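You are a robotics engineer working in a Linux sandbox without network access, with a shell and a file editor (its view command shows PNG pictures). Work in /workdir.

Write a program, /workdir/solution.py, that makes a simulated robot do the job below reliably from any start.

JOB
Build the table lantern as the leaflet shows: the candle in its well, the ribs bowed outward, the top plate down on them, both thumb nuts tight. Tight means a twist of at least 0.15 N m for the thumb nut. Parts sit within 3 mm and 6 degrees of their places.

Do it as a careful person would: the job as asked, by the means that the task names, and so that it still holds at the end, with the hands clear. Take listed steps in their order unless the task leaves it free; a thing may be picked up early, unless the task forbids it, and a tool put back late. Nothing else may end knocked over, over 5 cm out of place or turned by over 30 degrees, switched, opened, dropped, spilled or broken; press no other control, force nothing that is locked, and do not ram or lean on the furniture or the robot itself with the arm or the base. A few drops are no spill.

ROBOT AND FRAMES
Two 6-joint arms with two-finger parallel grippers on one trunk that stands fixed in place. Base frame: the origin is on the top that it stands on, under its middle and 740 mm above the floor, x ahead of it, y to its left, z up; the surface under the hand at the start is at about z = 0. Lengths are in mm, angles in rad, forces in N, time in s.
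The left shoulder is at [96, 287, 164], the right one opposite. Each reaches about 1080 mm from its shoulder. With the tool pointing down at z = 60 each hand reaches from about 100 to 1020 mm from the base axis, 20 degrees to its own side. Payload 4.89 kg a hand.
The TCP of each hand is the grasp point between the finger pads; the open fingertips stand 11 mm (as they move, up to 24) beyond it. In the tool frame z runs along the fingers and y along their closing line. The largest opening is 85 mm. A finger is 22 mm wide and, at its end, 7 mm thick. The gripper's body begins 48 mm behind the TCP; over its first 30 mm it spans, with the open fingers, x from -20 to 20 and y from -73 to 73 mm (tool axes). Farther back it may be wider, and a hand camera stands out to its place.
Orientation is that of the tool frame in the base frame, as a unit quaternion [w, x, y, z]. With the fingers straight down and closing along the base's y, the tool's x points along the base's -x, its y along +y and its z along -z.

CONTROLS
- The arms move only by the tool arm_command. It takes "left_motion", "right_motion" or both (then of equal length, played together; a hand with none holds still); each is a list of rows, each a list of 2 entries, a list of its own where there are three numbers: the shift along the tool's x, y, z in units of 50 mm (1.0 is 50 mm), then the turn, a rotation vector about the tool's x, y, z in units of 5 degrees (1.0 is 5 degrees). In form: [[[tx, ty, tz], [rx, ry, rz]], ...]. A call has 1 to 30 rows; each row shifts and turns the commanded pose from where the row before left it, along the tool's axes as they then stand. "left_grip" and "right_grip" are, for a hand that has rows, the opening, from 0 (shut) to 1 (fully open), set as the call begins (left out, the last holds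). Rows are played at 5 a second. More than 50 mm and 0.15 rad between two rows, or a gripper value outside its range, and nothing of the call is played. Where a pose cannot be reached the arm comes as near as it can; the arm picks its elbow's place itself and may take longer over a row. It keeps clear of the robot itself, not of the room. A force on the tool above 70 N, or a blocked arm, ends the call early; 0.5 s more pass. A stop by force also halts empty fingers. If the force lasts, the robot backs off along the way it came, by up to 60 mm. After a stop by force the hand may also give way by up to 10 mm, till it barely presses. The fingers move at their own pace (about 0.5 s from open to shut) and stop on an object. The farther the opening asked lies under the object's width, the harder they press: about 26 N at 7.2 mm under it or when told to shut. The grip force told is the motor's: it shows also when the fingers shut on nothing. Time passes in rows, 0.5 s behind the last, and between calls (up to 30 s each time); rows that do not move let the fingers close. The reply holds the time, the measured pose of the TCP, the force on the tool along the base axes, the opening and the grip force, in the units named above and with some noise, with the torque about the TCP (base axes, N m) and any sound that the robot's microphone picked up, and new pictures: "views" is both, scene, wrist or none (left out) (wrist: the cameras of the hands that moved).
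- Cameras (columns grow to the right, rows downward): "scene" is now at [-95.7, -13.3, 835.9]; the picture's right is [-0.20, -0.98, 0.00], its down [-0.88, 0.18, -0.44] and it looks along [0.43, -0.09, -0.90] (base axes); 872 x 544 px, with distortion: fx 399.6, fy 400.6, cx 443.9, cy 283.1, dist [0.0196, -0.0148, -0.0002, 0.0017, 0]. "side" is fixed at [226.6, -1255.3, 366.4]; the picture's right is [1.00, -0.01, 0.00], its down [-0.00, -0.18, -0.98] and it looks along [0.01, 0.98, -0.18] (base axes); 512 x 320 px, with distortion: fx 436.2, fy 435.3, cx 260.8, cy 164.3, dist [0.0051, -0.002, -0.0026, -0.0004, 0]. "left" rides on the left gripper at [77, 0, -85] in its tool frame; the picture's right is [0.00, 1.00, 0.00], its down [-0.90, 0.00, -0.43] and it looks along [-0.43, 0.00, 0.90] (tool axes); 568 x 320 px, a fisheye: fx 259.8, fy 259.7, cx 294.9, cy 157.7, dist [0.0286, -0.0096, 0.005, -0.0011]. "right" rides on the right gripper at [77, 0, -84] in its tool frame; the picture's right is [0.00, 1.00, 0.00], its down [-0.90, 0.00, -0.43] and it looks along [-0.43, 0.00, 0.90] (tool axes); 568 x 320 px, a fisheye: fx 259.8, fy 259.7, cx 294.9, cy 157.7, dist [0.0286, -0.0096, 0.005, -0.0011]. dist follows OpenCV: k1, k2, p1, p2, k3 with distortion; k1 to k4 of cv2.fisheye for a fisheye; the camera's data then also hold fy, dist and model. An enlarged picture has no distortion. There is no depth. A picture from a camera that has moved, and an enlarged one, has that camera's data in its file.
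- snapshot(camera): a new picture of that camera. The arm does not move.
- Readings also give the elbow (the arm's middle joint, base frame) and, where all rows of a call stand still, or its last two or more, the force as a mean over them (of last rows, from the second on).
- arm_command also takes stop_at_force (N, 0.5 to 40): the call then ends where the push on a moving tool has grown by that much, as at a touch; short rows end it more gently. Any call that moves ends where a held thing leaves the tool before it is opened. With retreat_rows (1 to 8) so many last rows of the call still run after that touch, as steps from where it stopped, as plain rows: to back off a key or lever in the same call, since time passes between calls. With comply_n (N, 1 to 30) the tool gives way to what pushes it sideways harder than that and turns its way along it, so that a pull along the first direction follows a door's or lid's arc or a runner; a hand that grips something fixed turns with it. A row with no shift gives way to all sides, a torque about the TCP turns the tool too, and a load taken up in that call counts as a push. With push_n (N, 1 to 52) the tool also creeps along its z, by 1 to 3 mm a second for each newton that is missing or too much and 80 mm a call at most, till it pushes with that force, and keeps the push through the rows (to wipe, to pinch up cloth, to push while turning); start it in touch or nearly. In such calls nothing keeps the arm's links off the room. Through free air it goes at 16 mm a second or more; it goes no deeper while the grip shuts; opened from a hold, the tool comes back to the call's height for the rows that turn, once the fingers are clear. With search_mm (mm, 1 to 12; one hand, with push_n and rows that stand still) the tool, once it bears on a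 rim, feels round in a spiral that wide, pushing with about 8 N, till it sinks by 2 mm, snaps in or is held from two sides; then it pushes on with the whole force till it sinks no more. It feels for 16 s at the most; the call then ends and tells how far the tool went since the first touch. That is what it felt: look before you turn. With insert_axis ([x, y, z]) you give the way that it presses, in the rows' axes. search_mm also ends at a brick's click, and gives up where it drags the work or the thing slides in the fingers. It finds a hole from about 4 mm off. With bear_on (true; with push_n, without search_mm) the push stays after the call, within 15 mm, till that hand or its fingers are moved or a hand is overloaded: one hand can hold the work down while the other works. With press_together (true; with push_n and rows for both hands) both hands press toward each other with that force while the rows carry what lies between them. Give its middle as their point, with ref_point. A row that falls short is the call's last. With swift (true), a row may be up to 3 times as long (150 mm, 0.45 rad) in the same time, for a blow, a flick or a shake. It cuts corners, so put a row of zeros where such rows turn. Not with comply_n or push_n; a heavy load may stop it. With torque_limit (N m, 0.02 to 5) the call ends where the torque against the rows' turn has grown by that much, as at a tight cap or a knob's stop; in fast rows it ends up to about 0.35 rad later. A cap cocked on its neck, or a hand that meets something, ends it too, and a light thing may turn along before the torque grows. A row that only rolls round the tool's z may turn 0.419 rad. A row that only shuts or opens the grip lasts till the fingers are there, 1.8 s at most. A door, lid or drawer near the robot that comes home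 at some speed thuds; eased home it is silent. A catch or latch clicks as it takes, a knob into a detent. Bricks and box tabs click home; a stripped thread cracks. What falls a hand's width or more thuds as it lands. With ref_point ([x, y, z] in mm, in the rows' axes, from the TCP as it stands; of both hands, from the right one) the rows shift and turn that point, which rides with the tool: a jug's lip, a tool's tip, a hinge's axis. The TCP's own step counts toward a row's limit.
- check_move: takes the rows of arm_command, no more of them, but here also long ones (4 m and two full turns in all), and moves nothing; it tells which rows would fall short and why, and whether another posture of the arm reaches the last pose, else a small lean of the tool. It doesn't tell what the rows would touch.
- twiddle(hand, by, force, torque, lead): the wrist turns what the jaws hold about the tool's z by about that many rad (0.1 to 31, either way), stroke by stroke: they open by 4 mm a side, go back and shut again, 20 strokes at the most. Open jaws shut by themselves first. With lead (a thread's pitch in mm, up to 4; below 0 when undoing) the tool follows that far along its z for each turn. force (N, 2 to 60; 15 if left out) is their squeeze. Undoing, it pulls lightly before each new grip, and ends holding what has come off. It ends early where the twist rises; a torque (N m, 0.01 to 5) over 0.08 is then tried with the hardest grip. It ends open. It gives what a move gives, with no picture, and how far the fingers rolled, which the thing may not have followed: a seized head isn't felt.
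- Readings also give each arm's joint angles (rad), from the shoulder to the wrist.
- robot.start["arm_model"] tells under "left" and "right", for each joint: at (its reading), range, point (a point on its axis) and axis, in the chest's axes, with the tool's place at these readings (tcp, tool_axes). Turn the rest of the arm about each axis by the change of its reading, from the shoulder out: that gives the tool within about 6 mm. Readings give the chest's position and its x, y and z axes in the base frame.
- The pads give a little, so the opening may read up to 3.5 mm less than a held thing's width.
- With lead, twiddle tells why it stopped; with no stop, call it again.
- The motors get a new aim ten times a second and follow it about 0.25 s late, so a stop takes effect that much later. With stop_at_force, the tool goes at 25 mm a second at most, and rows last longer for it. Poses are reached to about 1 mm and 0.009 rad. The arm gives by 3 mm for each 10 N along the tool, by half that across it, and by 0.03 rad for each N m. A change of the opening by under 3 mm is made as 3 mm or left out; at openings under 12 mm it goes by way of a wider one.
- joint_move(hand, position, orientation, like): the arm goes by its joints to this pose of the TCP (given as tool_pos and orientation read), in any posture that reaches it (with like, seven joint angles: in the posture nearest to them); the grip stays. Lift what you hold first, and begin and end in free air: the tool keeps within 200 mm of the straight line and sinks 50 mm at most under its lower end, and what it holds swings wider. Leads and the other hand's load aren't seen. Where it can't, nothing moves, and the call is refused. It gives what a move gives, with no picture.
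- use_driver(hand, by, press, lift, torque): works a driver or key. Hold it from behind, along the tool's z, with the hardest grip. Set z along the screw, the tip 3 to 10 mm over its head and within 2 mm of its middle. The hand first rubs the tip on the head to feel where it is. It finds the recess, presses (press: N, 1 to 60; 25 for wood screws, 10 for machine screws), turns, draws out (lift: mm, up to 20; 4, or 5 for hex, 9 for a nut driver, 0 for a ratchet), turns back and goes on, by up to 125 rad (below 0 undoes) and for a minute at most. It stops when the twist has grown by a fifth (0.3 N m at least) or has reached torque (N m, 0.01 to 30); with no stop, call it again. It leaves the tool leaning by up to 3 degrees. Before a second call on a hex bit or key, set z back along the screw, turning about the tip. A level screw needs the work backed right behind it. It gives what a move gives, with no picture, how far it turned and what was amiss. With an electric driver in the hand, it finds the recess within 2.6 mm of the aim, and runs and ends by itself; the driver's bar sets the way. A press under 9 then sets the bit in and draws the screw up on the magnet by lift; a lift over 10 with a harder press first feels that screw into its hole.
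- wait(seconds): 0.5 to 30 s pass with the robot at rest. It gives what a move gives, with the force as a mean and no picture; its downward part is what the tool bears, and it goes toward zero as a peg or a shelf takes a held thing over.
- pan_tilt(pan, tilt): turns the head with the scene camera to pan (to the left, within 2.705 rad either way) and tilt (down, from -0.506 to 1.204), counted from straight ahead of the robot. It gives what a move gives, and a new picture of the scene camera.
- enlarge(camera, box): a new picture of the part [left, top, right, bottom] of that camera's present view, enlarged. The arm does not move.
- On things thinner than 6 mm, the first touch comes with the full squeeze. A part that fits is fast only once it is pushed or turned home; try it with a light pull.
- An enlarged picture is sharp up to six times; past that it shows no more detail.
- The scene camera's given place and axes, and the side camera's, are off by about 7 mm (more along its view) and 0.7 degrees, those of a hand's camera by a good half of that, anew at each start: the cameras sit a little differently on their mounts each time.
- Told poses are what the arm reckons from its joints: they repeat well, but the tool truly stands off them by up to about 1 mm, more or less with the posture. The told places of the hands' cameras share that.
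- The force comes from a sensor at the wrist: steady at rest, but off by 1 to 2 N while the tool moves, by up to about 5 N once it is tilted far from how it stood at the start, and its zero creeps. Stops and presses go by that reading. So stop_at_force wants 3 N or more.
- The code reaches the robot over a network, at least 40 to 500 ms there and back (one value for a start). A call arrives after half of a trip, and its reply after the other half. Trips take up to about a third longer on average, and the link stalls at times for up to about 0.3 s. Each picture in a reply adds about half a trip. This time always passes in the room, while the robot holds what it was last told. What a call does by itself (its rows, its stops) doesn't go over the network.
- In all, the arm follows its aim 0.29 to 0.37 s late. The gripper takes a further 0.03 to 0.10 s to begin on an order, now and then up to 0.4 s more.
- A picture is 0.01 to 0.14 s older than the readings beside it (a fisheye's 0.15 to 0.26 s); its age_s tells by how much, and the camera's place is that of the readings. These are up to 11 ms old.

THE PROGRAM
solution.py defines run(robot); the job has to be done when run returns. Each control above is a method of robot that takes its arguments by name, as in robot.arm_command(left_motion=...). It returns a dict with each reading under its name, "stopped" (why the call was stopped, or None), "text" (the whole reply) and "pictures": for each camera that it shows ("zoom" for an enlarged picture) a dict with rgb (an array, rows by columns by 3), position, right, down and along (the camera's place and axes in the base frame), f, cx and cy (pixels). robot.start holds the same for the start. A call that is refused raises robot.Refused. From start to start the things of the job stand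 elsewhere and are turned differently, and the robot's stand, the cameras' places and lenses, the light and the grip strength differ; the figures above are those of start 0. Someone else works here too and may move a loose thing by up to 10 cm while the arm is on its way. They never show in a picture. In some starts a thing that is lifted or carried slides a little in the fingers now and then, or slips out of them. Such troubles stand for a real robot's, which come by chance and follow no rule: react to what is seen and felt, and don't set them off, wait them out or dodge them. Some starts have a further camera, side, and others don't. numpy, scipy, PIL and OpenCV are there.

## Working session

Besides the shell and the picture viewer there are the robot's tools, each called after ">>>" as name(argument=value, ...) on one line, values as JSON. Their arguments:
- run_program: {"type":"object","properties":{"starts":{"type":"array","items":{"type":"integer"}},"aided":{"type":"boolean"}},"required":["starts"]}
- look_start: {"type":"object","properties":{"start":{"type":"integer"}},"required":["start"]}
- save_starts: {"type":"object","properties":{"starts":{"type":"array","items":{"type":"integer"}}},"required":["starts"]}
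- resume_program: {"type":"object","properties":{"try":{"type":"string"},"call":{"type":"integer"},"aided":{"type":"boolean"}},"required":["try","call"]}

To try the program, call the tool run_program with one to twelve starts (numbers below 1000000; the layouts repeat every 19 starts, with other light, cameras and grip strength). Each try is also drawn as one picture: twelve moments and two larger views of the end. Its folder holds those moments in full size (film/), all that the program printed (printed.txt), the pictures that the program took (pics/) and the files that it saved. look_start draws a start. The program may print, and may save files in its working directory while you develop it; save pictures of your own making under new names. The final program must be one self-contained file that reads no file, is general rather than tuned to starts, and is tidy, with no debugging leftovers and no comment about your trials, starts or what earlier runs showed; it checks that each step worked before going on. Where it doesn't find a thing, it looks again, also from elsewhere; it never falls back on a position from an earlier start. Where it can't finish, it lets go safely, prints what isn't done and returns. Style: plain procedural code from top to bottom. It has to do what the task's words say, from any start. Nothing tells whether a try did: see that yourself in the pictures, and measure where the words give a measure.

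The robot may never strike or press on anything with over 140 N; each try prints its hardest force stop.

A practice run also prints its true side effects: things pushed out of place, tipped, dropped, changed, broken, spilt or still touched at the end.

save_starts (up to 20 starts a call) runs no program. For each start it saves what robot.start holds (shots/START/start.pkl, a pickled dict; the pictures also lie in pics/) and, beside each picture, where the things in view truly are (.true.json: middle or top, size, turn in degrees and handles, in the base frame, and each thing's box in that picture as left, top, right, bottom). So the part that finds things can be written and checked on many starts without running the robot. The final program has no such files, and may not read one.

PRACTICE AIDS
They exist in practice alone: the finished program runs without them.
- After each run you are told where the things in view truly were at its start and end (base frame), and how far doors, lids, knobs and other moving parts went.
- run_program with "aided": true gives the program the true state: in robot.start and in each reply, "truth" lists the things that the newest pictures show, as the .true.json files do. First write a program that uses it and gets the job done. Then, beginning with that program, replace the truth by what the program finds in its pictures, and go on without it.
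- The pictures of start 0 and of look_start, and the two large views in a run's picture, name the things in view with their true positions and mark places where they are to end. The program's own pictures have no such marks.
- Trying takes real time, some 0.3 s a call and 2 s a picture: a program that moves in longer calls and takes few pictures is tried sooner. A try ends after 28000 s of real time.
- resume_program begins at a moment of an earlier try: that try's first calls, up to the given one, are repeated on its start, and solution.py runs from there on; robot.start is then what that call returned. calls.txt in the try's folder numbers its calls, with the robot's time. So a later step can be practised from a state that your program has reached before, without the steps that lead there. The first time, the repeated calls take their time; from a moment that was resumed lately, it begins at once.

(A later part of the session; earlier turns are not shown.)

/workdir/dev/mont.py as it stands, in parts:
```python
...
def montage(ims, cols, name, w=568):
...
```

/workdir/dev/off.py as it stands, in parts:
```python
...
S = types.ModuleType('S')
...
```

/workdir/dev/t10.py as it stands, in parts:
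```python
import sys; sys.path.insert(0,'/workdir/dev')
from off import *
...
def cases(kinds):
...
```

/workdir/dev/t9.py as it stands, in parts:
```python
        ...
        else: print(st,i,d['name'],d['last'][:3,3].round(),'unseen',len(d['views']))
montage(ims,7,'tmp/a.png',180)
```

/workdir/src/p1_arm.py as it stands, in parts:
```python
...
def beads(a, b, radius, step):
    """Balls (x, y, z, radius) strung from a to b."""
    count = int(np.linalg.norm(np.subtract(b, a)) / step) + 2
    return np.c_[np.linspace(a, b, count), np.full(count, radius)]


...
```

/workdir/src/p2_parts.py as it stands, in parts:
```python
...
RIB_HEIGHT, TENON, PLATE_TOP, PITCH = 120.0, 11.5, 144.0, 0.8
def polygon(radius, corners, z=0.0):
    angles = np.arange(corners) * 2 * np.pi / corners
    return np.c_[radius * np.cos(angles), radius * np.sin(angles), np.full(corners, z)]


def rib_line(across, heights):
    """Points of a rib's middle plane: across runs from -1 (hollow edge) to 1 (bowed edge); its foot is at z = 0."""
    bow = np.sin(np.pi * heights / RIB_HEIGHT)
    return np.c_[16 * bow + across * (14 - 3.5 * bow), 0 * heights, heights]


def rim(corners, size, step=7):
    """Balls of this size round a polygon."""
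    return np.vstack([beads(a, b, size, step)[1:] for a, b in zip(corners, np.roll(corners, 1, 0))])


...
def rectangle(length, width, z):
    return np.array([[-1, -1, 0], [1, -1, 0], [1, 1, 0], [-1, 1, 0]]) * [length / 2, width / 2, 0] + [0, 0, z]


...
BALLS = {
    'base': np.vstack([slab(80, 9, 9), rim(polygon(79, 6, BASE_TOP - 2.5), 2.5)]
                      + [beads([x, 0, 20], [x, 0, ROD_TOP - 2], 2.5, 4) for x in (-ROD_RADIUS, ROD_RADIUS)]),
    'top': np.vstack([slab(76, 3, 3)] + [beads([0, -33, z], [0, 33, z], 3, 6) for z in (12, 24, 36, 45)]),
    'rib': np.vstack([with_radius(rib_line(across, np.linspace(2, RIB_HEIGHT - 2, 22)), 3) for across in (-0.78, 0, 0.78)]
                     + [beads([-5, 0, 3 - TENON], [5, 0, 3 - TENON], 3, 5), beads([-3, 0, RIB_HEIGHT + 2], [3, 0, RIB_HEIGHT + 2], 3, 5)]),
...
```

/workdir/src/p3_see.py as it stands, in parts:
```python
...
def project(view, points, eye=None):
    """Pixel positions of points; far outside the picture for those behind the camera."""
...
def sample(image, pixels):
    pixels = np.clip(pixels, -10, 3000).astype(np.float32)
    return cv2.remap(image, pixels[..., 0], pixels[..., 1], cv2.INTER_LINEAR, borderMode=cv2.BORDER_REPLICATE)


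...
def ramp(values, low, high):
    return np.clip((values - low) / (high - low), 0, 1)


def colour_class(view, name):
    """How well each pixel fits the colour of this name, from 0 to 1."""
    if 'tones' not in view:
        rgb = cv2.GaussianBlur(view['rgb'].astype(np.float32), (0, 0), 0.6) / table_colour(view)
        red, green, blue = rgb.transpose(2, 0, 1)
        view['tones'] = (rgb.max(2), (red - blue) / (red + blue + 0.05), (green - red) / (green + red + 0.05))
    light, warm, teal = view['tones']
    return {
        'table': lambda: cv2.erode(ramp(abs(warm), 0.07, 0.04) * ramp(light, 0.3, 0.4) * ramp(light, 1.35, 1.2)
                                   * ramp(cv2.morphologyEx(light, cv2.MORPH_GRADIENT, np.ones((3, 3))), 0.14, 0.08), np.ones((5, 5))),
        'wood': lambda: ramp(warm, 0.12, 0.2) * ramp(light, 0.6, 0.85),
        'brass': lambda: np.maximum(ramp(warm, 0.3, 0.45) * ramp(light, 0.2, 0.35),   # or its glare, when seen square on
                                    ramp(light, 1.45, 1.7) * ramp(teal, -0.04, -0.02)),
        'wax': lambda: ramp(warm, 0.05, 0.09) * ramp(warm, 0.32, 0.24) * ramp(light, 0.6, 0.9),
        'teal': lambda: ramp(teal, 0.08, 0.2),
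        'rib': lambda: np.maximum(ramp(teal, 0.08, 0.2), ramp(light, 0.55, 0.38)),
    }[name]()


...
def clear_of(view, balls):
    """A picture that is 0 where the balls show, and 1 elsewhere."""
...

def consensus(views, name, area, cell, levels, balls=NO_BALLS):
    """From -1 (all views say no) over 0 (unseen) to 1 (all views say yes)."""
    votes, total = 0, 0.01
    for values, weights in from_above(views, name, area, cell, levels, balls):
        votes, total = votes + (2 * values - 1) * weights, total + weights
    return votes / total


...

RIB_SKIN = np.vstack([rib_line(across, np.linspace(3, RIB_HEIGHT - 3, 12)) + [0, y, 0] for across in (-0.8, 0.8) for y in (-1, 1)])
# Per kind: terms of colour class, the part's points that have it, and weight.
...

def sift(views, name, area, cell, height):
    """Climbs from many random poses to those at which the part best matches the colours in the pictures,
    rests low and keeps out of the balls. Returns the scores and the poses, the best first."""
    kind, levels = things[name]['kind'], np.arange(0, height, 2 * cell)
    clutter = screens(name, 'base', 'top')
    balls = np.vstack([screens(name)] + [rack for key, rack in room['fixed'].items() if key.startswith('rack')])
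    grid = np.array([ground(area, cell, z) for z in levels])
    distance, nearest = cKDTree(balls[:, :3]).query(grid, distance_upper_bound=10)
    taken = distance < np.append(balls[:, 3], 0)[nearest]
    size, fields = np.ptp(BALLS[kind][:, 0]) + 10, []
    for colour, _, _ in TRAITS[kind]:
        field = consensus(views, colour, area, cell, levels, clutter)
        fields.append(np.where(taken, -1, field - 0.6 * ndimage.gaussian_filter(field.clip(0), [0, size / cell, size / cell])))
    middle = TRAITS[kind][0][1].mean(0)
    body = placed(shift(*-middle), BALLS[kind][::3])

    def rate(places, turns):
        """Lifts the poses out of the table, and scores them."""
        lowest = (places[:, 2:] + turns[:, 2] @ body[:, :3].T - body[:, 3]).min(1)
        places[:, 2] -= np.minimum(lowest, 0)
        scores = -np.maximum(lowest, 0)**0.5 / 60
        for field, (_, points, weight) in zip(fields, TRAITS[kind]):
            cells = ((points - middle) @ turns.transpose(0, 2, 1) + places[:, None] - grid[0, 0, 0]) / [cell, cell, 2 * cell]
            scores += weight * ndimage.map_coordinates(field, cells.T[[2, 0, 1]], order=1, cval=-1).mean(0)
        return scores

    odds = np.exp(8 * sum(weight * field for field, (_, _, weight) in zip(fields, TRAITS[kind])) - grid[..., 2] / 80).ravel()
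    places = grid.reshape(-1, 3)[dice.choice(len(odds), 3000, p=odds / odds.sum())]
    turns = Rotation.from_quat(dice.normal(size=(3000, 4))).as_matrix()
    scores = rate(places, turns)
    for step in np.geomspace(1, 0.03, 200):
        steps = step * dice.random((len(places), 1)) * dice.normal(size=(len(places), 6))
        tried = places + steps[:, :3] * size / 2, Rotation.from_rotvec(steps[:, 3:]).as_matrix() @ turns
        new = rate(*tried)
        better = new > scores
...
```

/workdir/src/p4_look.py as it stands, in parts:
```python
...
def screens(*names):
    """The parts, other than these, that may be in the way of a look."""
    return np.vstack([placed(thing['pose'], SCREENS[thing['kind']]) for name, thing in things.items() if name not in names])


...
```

```bash
cd /workdir && cat > dev/t11.py <<'E'
import sys; sys.path.insert(0,'/workdir/dev')
from t10 import *
ims=[]
for st,i,d in cases(['nut','rib']):
    if (st,i) in ((117,0),(117,1),(122,0),(118,0),(113,3),(117,3),(118,2),(122,3)):
        c=np.array(d['zooms'][0][0]['centre']); r=20 if d['kind']=='nut' else 60
        for v in d['views']:
            p=S.project(v,c[None])[0]; cut=lambda im: cv2.resize(cv2.getRectSubPix(im,(2*r,2*r),tuple(map(float,p))),(150,150),interpolation=cv2.INTER_CUBIC)
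            cl=S.colour_class(v,'brass' if d['kind']=='nut' else 'rib'); cl2=S.colour_class(v,'teal')
            m=S.clear_of(v,S.screens(d['name'],'base','top'))
            ims+=[cut(v['rgb'][...,::-1].copy()),cut((np.dstack([(1-m)*0.6,cl2,cl])*255).astype(np.uint8))]
            if d['kind']=='nut':
                q=S.project(v,S.polygon(9,6,1)+c); print(st,i,[np.round(np.median(S.sample(t,q[None])),2) for t in v['tones']],np.median(S.sample(v['rgb'],q[None])[0],0))
montage(ims,8,'tmp/a.png',150)
E
python3 dev/t11.py
```

```text
117 0 [np.float32(1.12), np.float32(0.5), np.float32(-0.12)] [207.  163.5  62. ]
117 0 [np.float32(1.57), np.float32(0.52), np.float32(-0.11)] [242.5 194.   70.5]
117 0 [np.float32(1.41), np.float32(0.03), np.float32(-0.01)] [255. 255. 242.]
117 0 [np.float32(1.44), np.float32(0.25), np.float32(-0.01)] [255.  251.5 147.5]
117 1 [np.float32(1.87), np.float32(0.49), np.float32(-0.1)] [240.5 205.   81.5]
117 1 [np.float32(1.3), np.float32(0.53), np.float32(-0.12)] [160.5 129.   50. ]
117 1 [np.float32(0.94), np.float32(0.51), np.float32(-0.14)] [136.  105.5  42.5]
117 1 [np.float32(1.5), np.float32(0.31), np.float32(-0.01)] [255.  252.5 131. ]
118 0 [np.float32(1.64), np.float32(0.55), np.float32(-0.13)] [175.5 141.   49. ]
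118 0 [np.float32(2.01), np.float32(0.53), np.float32(-0.11)] [212.5 176.5  64.5]
118 0 [np.float32(2.0), np.float32(0.35), np.float32(-0.03)] [255. 253. 125.]
118 0 [np.float32(1.23), np.float32(0.57), np.float32(-0.13)] [150.5 118.5  39. ]
122 0 [np.float32(1.2), np.float32(0.54), np.float32(-0.13)] [157.5 120.   43.5]
122 0 [np.float32(1.55), np.float32(0.51), np.float32(-0.11)] [213.  171.5  65.5]
122 0 [np.float32(1.57), np.float32(0.04), np.float32(-0.01)] [254.5 254.5 237. ]
122 0 [np.float32(1.31), np.float32(0.51), np.float32(-0.11)] [214.  171.   64.5]
```

View /workdir/tmp/a.png

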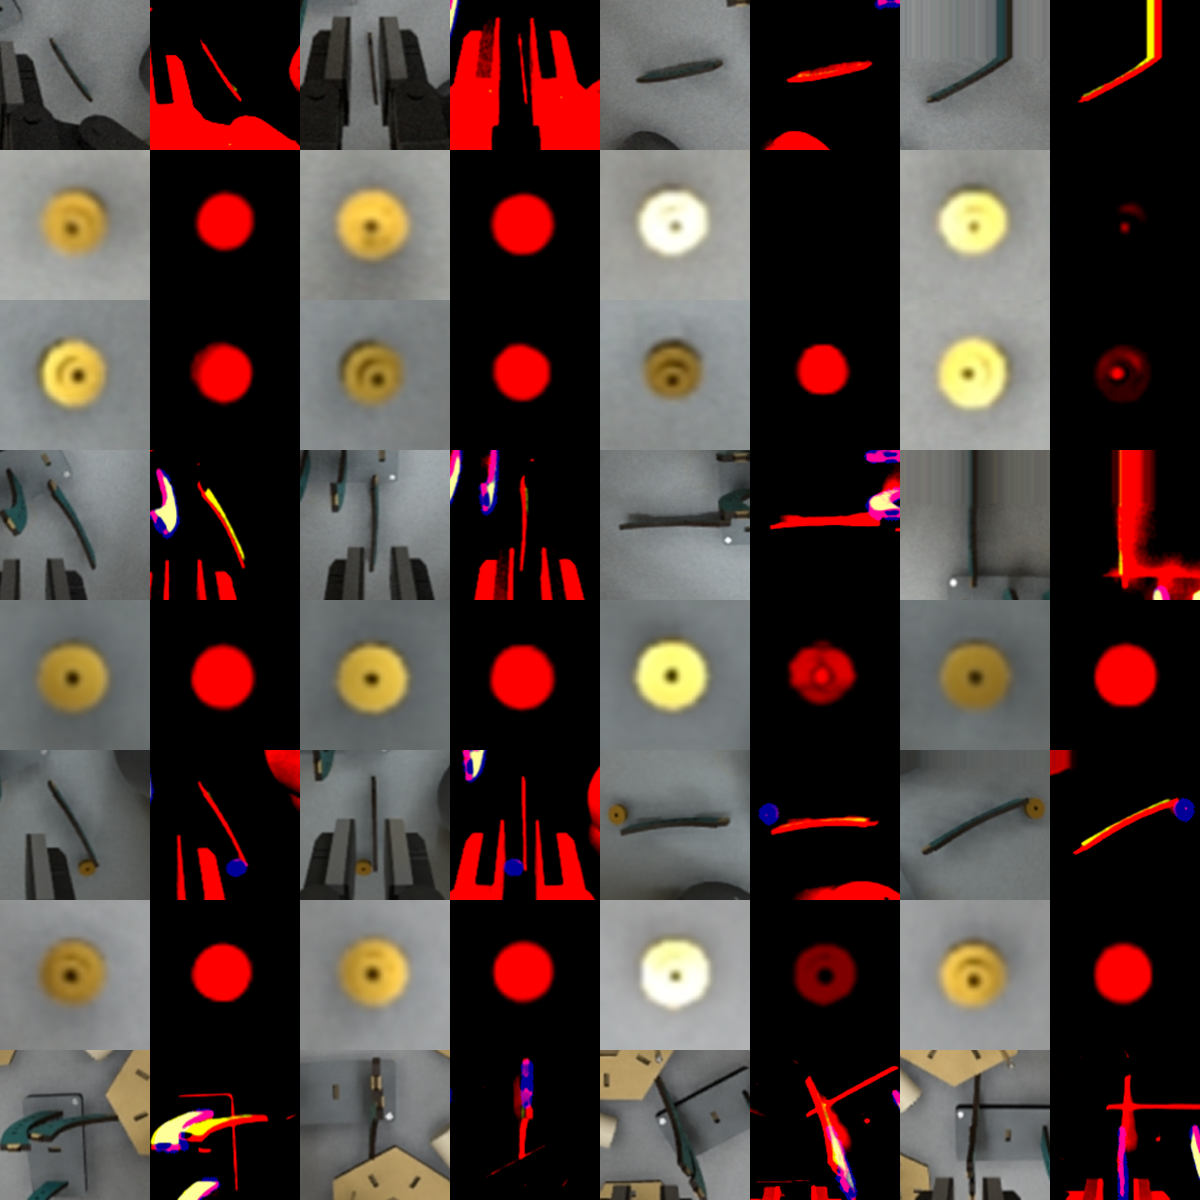

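```bash
cd /workdir && python3 - <<'E'
s=open('src/p3_see.py').read()
s=s.replace("""ramp(light, 1.45, 1.7) * ramp(teal, -0.04, -0.02)),""","""ramp(np.maximum(light, view['rgb'][..., 1] / 150), 1.5, 1.65) * ramp(teal, -0.05, -0.03)),""")
s=s.replace('''def consensus(views, name, area, cell, levels, balls=NO_BALLS):
    """From -1 (all views say no) over 0 (unseen) to 1 (all views say yes)."""
    votes, total = 0, 0.01
''','''def consensus(views, name, area, cell, levels, balls=NO_BALLS, doubt=0.0):
    """From -1 (all views say no) over 0 (unseen) to 1 (all views say yes). The doubt counts as a view that says no."""
    votes, total = -doubt, doubt + 0.01
''')
s=s.replace("consensus(views, colour, area, cell, levels, clutter)","consensus(views, colour, area, cell, levels, clutter, 0.25)")
s=s.replace("0.6 * ndimage.gaussian_filter(field.clip(0), [0, size / cell, size / cell])","0.6 * ndimage.gaussian_filter(field + 1, [0, size / cell, size / cell])")
open('src/p3_see.py','w').write(s)
E
python3 dev/t10.py nut candle > tmp/o1.txt 2>&1 & python3 dev/t10.py rib; wait; cat tmp/o1.txt
```

```text
113 3 rib ([228.0, 324.0, 21.0], 90) 14s -0.28(319 -127 19 t87) -0.41(53 8 61 t28) -0.41(14 11 65 t164)
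114 2 rib ([290.0, 138.0, 21.0], 90) 10s 0.55(288 139 25 t99) 0.36(282 112 50 t138) 0.15(281 79 63 t149)
116 3 rib None 11s 0.40(286 393 18 t85) 0.21(285 360 34 t117) 0.18(288 399 54 t144)
117 3 rib ([330.0, 312.0, 21.0], 89) 11s -0.20(330 313 21 t93) -0.35(341 304 57 t149) -0.39(342 345 59 t28)
118 2 rib ([218.0, 453.0, 21.0], 87) 10s -0.22(217 455 21 t90) -0.33(116 373 66 t169) -0.35(114 400 27 t108)
119 2 rib ([368.0, 310.0, 13.0], 98) 11s 0.51(364 310 20 t97) 0.36(354 281 50 t139) 0.09(355 250 72 t25)
120 2 rib ([323.0, 198.0, 21.0], 87) 10s 0.58(320 196 26 t81) 0.39(309 212 55 t35) 0.35(325 178 59 t152)
121 1 rib ([311.0, 292.0, 3.0], 90) 7s 0.47(308 290 18 t91) 0.21(297 272 47 t135) 0.13(329 303 62 t157)
122 3 rib ([323.0, -137.0, 61.0], 28) 9s -0.06(322 -139 59 t152) -0.29(206 -236 64 t154) -0.29(313 -143 93 t161)
113 0 nut ([516.0, 233.0, 8.0], 0) 4s 0.44(514 235 12 t86) 0.04(513 237 48 t78) -0.88(263 34 11 t64)
113 1 nut ([444.0, 294.0, 8.0], 0) 3s 0.56(443 292 11 t66) 0.36(515 234 12 t87) -0.05(493 232 41 t58)
113 2 candle ([87.0, 123.0, 19.0], 90) 3s 0.65(87 123 18 t90) 0.04(94 123 53 t26) -0.40(277 30 35 t34)
114 0 nut ([225.0, 48.0, 26.0], 0) 3s 0.45(223 46 29 t88) -0.56(294 7 28 t108) -0.57(219 30 105 t69)
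114 1 candle ([331.0, 135.0, 19.0], 90) 6s 0.52(330 133 18 t88) -0.13(337 135 56 t31) -0.22(246 81 34 t48)
116 0 nut ([505.0, 294.0, 8.0], 0) 3s 0.41(503 294 12 t85) -0.18(505 306 48 t69) -0.37(505 319 102 t106)
116 1 nut None 2s 0.18(380 710 12 t90) -0.05(381 690 42 t86) -0.20(501 296 10 t62)
116 2 candle None 5s 0.58(396 181 18 t89) 0.03(389 183 52 t12) -0.13(224 120 36 t22)
117 0 nut ([228.0, -6.0, 8.0], 180) 3s 0.35(228 -5 11 t89) -0.87(375 95 11 t87) -0.91(-3 261 93 t126)
117 1 nut ([171.0, 151.0, 8.0], 180) 3s 0.26(172 151 11 t75) 0.22(228 -3 10 t56) -0.71(375 52 29 t87)
117 2 candle ([508.0, 337.0, 19.0], 90) 5s 0.48(506 338 18 t91) 0.09(506 329 52 t19) -0.06(370 157 34 t90)
118 0 nut ([222.0, 223.0, 8.0], 0) 2s 0.45(224 222 12 t87) -0.89(117 135 12 t91) -0.92(167 103 19 t112)
118 1 candle ([99.0, 254.0, 19.0], 90) 5s 0.60(97 255 18 t90) 0.07(107 255 53 t12) -0.24(190 74 36 t31)
119 0 nut ([-41.0, 638.0, -727.0], 88) 3s -0.80(394 31 21 t105) -0.83(331 3 11 t67) -0.85(318 172 19 t89)
119 1 candle ([366.0, 156.0, 35.0], 0) 5s 0.46(367 156 34 t2) -0.14(362 150 70 t8) -0.15(290 45 34 t47)
120 0 nut ([314.0, 219.0, 8.0], 0) 3s 0.50(311 217 12 t82) -0.72(337 209 139 t105) -0.83(345 88 31 t94)
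121 0 candle ([473.0, 345.0, 19.0], 90) 4s 0.56(470 344 18 t90) 0.03(472 351 53 t35) -0.19(509 348 19 t88)
122 0 nut ([449.0, 35.0, 8.0], 180) 3s 0.39(447 34 11 t82) -0.65(489 47 174 t92) -0.81(437 21 138 t92)
122 1 nut ([301.0, 373.0, 8.0], 0) 3s 0.42(302 372 12 t87) -0.40(78 236 129 t92) -0.68(281 379 100 t74)
122 2 candle ([226.0, -100.0, 19.0], 90) 5s 0.44(225 -99 18 t96) 0.05(245 -84 43 t90) -0.12(259 -64 69 t99)
```

```bash
cd /workdir && python3 - <<'E'
s=open('src/p3_see.py').read()
old=s[s.index('RIB_SKIN ='):s.index('def sift')]
new='''def rib_points(across, aside):
    return np.vstack([rib_line(side * across, np.linspace(3 + 4 * side, RIB_HEIGHT - 4 + 3 * side, 14).clip(2)) + [0, side * aside, 0] for side in (-1, 1)])


# Per kind: terms of colour class, points of the part that have it (or points round it that do not), and weight.
TRAITS = {
    'rib': [('rib', rib_points(0.8, 0), 0.65), ('teal', rib_points(0.8, 0), 0.3), ('wood', rectangle(9, 2, 3 - TENON), 0.05),
            ('rib', rib_points(1.35, 0), -0.2), ('rib', rib_points(0, 8), -0.2)],
    'candle': [('wax', np.vstack([polygon(17, 10, z) for z in (2, 24, 46)]), 0.8), ('wood', polygon(1, 3, 58), 0.2),
               ('wax', np.vstack([polygon(25, 10, z) for z in (10, 40)]), -0.4)],
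    'nut': [('brass', np.vstack([polygon(11.5, 8, 7), polygon(11.5, 8, 14), polygon(6, 4, 1)]), 1.0), ('brass', polygon(17, 12, 10), -0.5)],
    'top': [('wood', rim(polygon(72, 6, 3), 0, 20)[:, :3], 0.85), ('rib', beads([0, -26, 44], [0, 26, 44], 0, 9)[:, :3], 0.15),
            ('wood', rim(polygon(82, 6, 3), 0, 20)[:, :3], -0.4)],
}


'''
s=s.replace(old,new)
old=s[s.index("    size, fields = np.ptp"):s.index("    middle = TRAITS")]
new='''    fields = {colour: np.where(taken, -1, consensus(views, colour, area, cell, levels, clutter, 0.25))
              for colour in {colour for colour, _, _ in TRAITS[kind]}}
    size = np.ptp(BALLS[kind][:, 0]) + 10
'''
s=s.replace(old,new)
s=s.replace("for field, (_, points, weight) in zip(fields, TRAITS[kind]):","for colour, points, weight in TRAITS[kind]:")
s=s.replace("ndimage.map_coordinates(field, cells","ndimage.map_coordinates(fields[colour], cells")
s=s.replace("sum(weight * field for field, (_, _, weight) in zip(fields, TRAITS[kind]))","sum(max(weight, 0) * fields[colour] for colour, _, weight in TRAITS[kind])")
open('src/p3_see.py','w').write(s)
E
python3 dev/t10.py nut candle > tmp/o1.txt 2>&1 & python3 dev/t10.py rib; wait; cat tmp/o1.txt
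```

```text
113 3 rib ([228.0, 324.0, 21.0], 90) 12s 0.15(320 -127 20 t89) 0.03(231 306 21 t82) 0.01(286 -110 46 t134)
114 2 rib ([290.0, 138.0, 21.0], 90) 10s 0.70(290 138 21 t89) 0.49(279 118 49 t137) 0.41(284 86 64 t159)
116 3 rib None 11s 0.69(284 402 6 t89) 0.50(285 373 27 t107) 0.36(289 402 52 t142)
117 3 rib ([330.0, 312.0, 21.0], 89) 11s 0.19(331 320 20 t84) 0.03(371 -73 23 t90) 0.02(343 341 63 t33)
118 2 rib ([218.0, 453.0, 21.0], 87) 11s 0.28(218 455 21 t88) 0.06(218 416 32 t62) 0.05(265 32 27 t85)
119 2 rib ([368.0, 310.0, 13.0], 98) 10s 0.80(369 317 6 t92) 0.55(357 295 32 t115) 0.48(353 269 58 t151)
120 2 rib ([323.0, 198.0, 21.0], 87) 10s 0.65(323 191 33 t116) 0.46(333 167 64 t18) 0.45(305 222 67 t171)
121 1 rib ([311.0, 292.0, 3.0], 90) 10s 0.60(305 287 23 t101) 0.45(330 310 5 t92) 0.36(289 264 46 t133)
122 3 rib ([323.0, -137.0, 61.0], 28) 7s 0.27(321 -138 58 t151) 0.11(309 103 59 t30) 0.09(208 -232 65 t156)
113 0 nut ([516.0, 233.0, 8.0], 0) 4s 0.93(516 230 8 t48) 0.29(512 236 48 t54) -0.30(491 235 115 t135)
113 1 nut ([444.0, 294.0, 8.0], 0) 3s 1.12(447 294 7 t177) 0.78(515 234 13 t117) 0.32(494 233 41 t30)
113 2 candle ([87.0, 123.0, 19.0], 90) 4s 1.03(87 122 19 t89) 0.35(89 138 51 t12) 0.29(108 154 18 t91)
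114 0 nut ([225.0, 48.0, 26.0], 0) 4s 0.90(225 46 28 t165) -0.13(292 10 27 t61) -0.16(218 31 112 t48)
114 1 candle ([331.0, 135.0, 19.0], 90) 5s 0.93(331 133 18 t91) 0.35(267 71 34 t89) 0.34(239 -25 36 t35)
116 0 nut ([505.0, 294.0, 8.0], 0) 4s 0.89(504 295 12 t122) 0.17(505 306 51 t64) 0.05(507 322 101 t115)
116 1 nut None 3s 0.66(381 710 11 t90) 0.33(381 690 41 t54) 0.29(503 296 12 t86)
116 2 candle None 5s 0.99(396 181 18 t90) 0.51(343 179 19 t91) 0.46(225 117 36 t18)
117 0 nut ([228.0, -6.0, 8.0], 180) 4s 0.81(227 -7 10 t70) -0.40(414 86 12 t119) -0.41(225 -10 102 t134)
117 1 nut ([171.0, 151.0, 8.0], 180) 3s 0.73(172 150 10 t84) 0.72(229 -2 11 t90) -0.21(186 132 71 t40)
117 2 candle ([508.0, 337.0, 19.0], 90) 5s 0.85(507 338 18 t92) 0.50(349 153 34 t90) 0.43(382 158 53 t14)
118 0 nut ([222.0, 223.0, 8.0], 0) 3s 0.94(224 223 11 t146) -0.43(203 139 12 t90) -0.49(226 -10 12 t88)
118 1 candle ([99.0, 254.0, 19.0], 90) 5s 0.98(97 254 18 t90) 0.41(108 254 53 t13) 0.32(190 75 36 t32)
119 0 nut ([-41.0, 638.0, -727.0], 88) 4s -0.29(389 33 22 t141) -0.31(333 16 24 t139) -0.35(318 172 20 t91)
119 1 candle ([366.0, 156.0, 35.0], 0) 5s 0.89(366 156 35 t2) 0.41(341 83 34 t0) 0.38(305 61 34 t0)
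120 0 nut ([314.0, 219.0, 8.0], 0) 3s 0.97(313 217 12 t127) -0.35(292 225 119 t76) -0.35(339 78 31 t123)
121 0 candle ([473.0, 345.0, 19.0], 90) 6s 0.95(470 344 18 t90) 0.37(487 352 49 t12) 0.27(505 346 19 t89)
122 0 nut ([449.0, 35.0, 8.0], 180) 3s 0.85(450 34 12 t136) -0.11(484 50 171 t78) -0.21(442 24 82 t34)
122 1 nut ([301.0, 373.0, 8.0], 0) 3s 0.90(300 375 8 t46) 0.15(80 233 130 t65) -0.22(436 123 106 t92)
122 2 candle ([226.0, -100.0, 19.0], 90) 6s 0.91(224 -99 17 t94) 0.51(246 -84 42 t93) 0.42(277 -90 22 t97)
```

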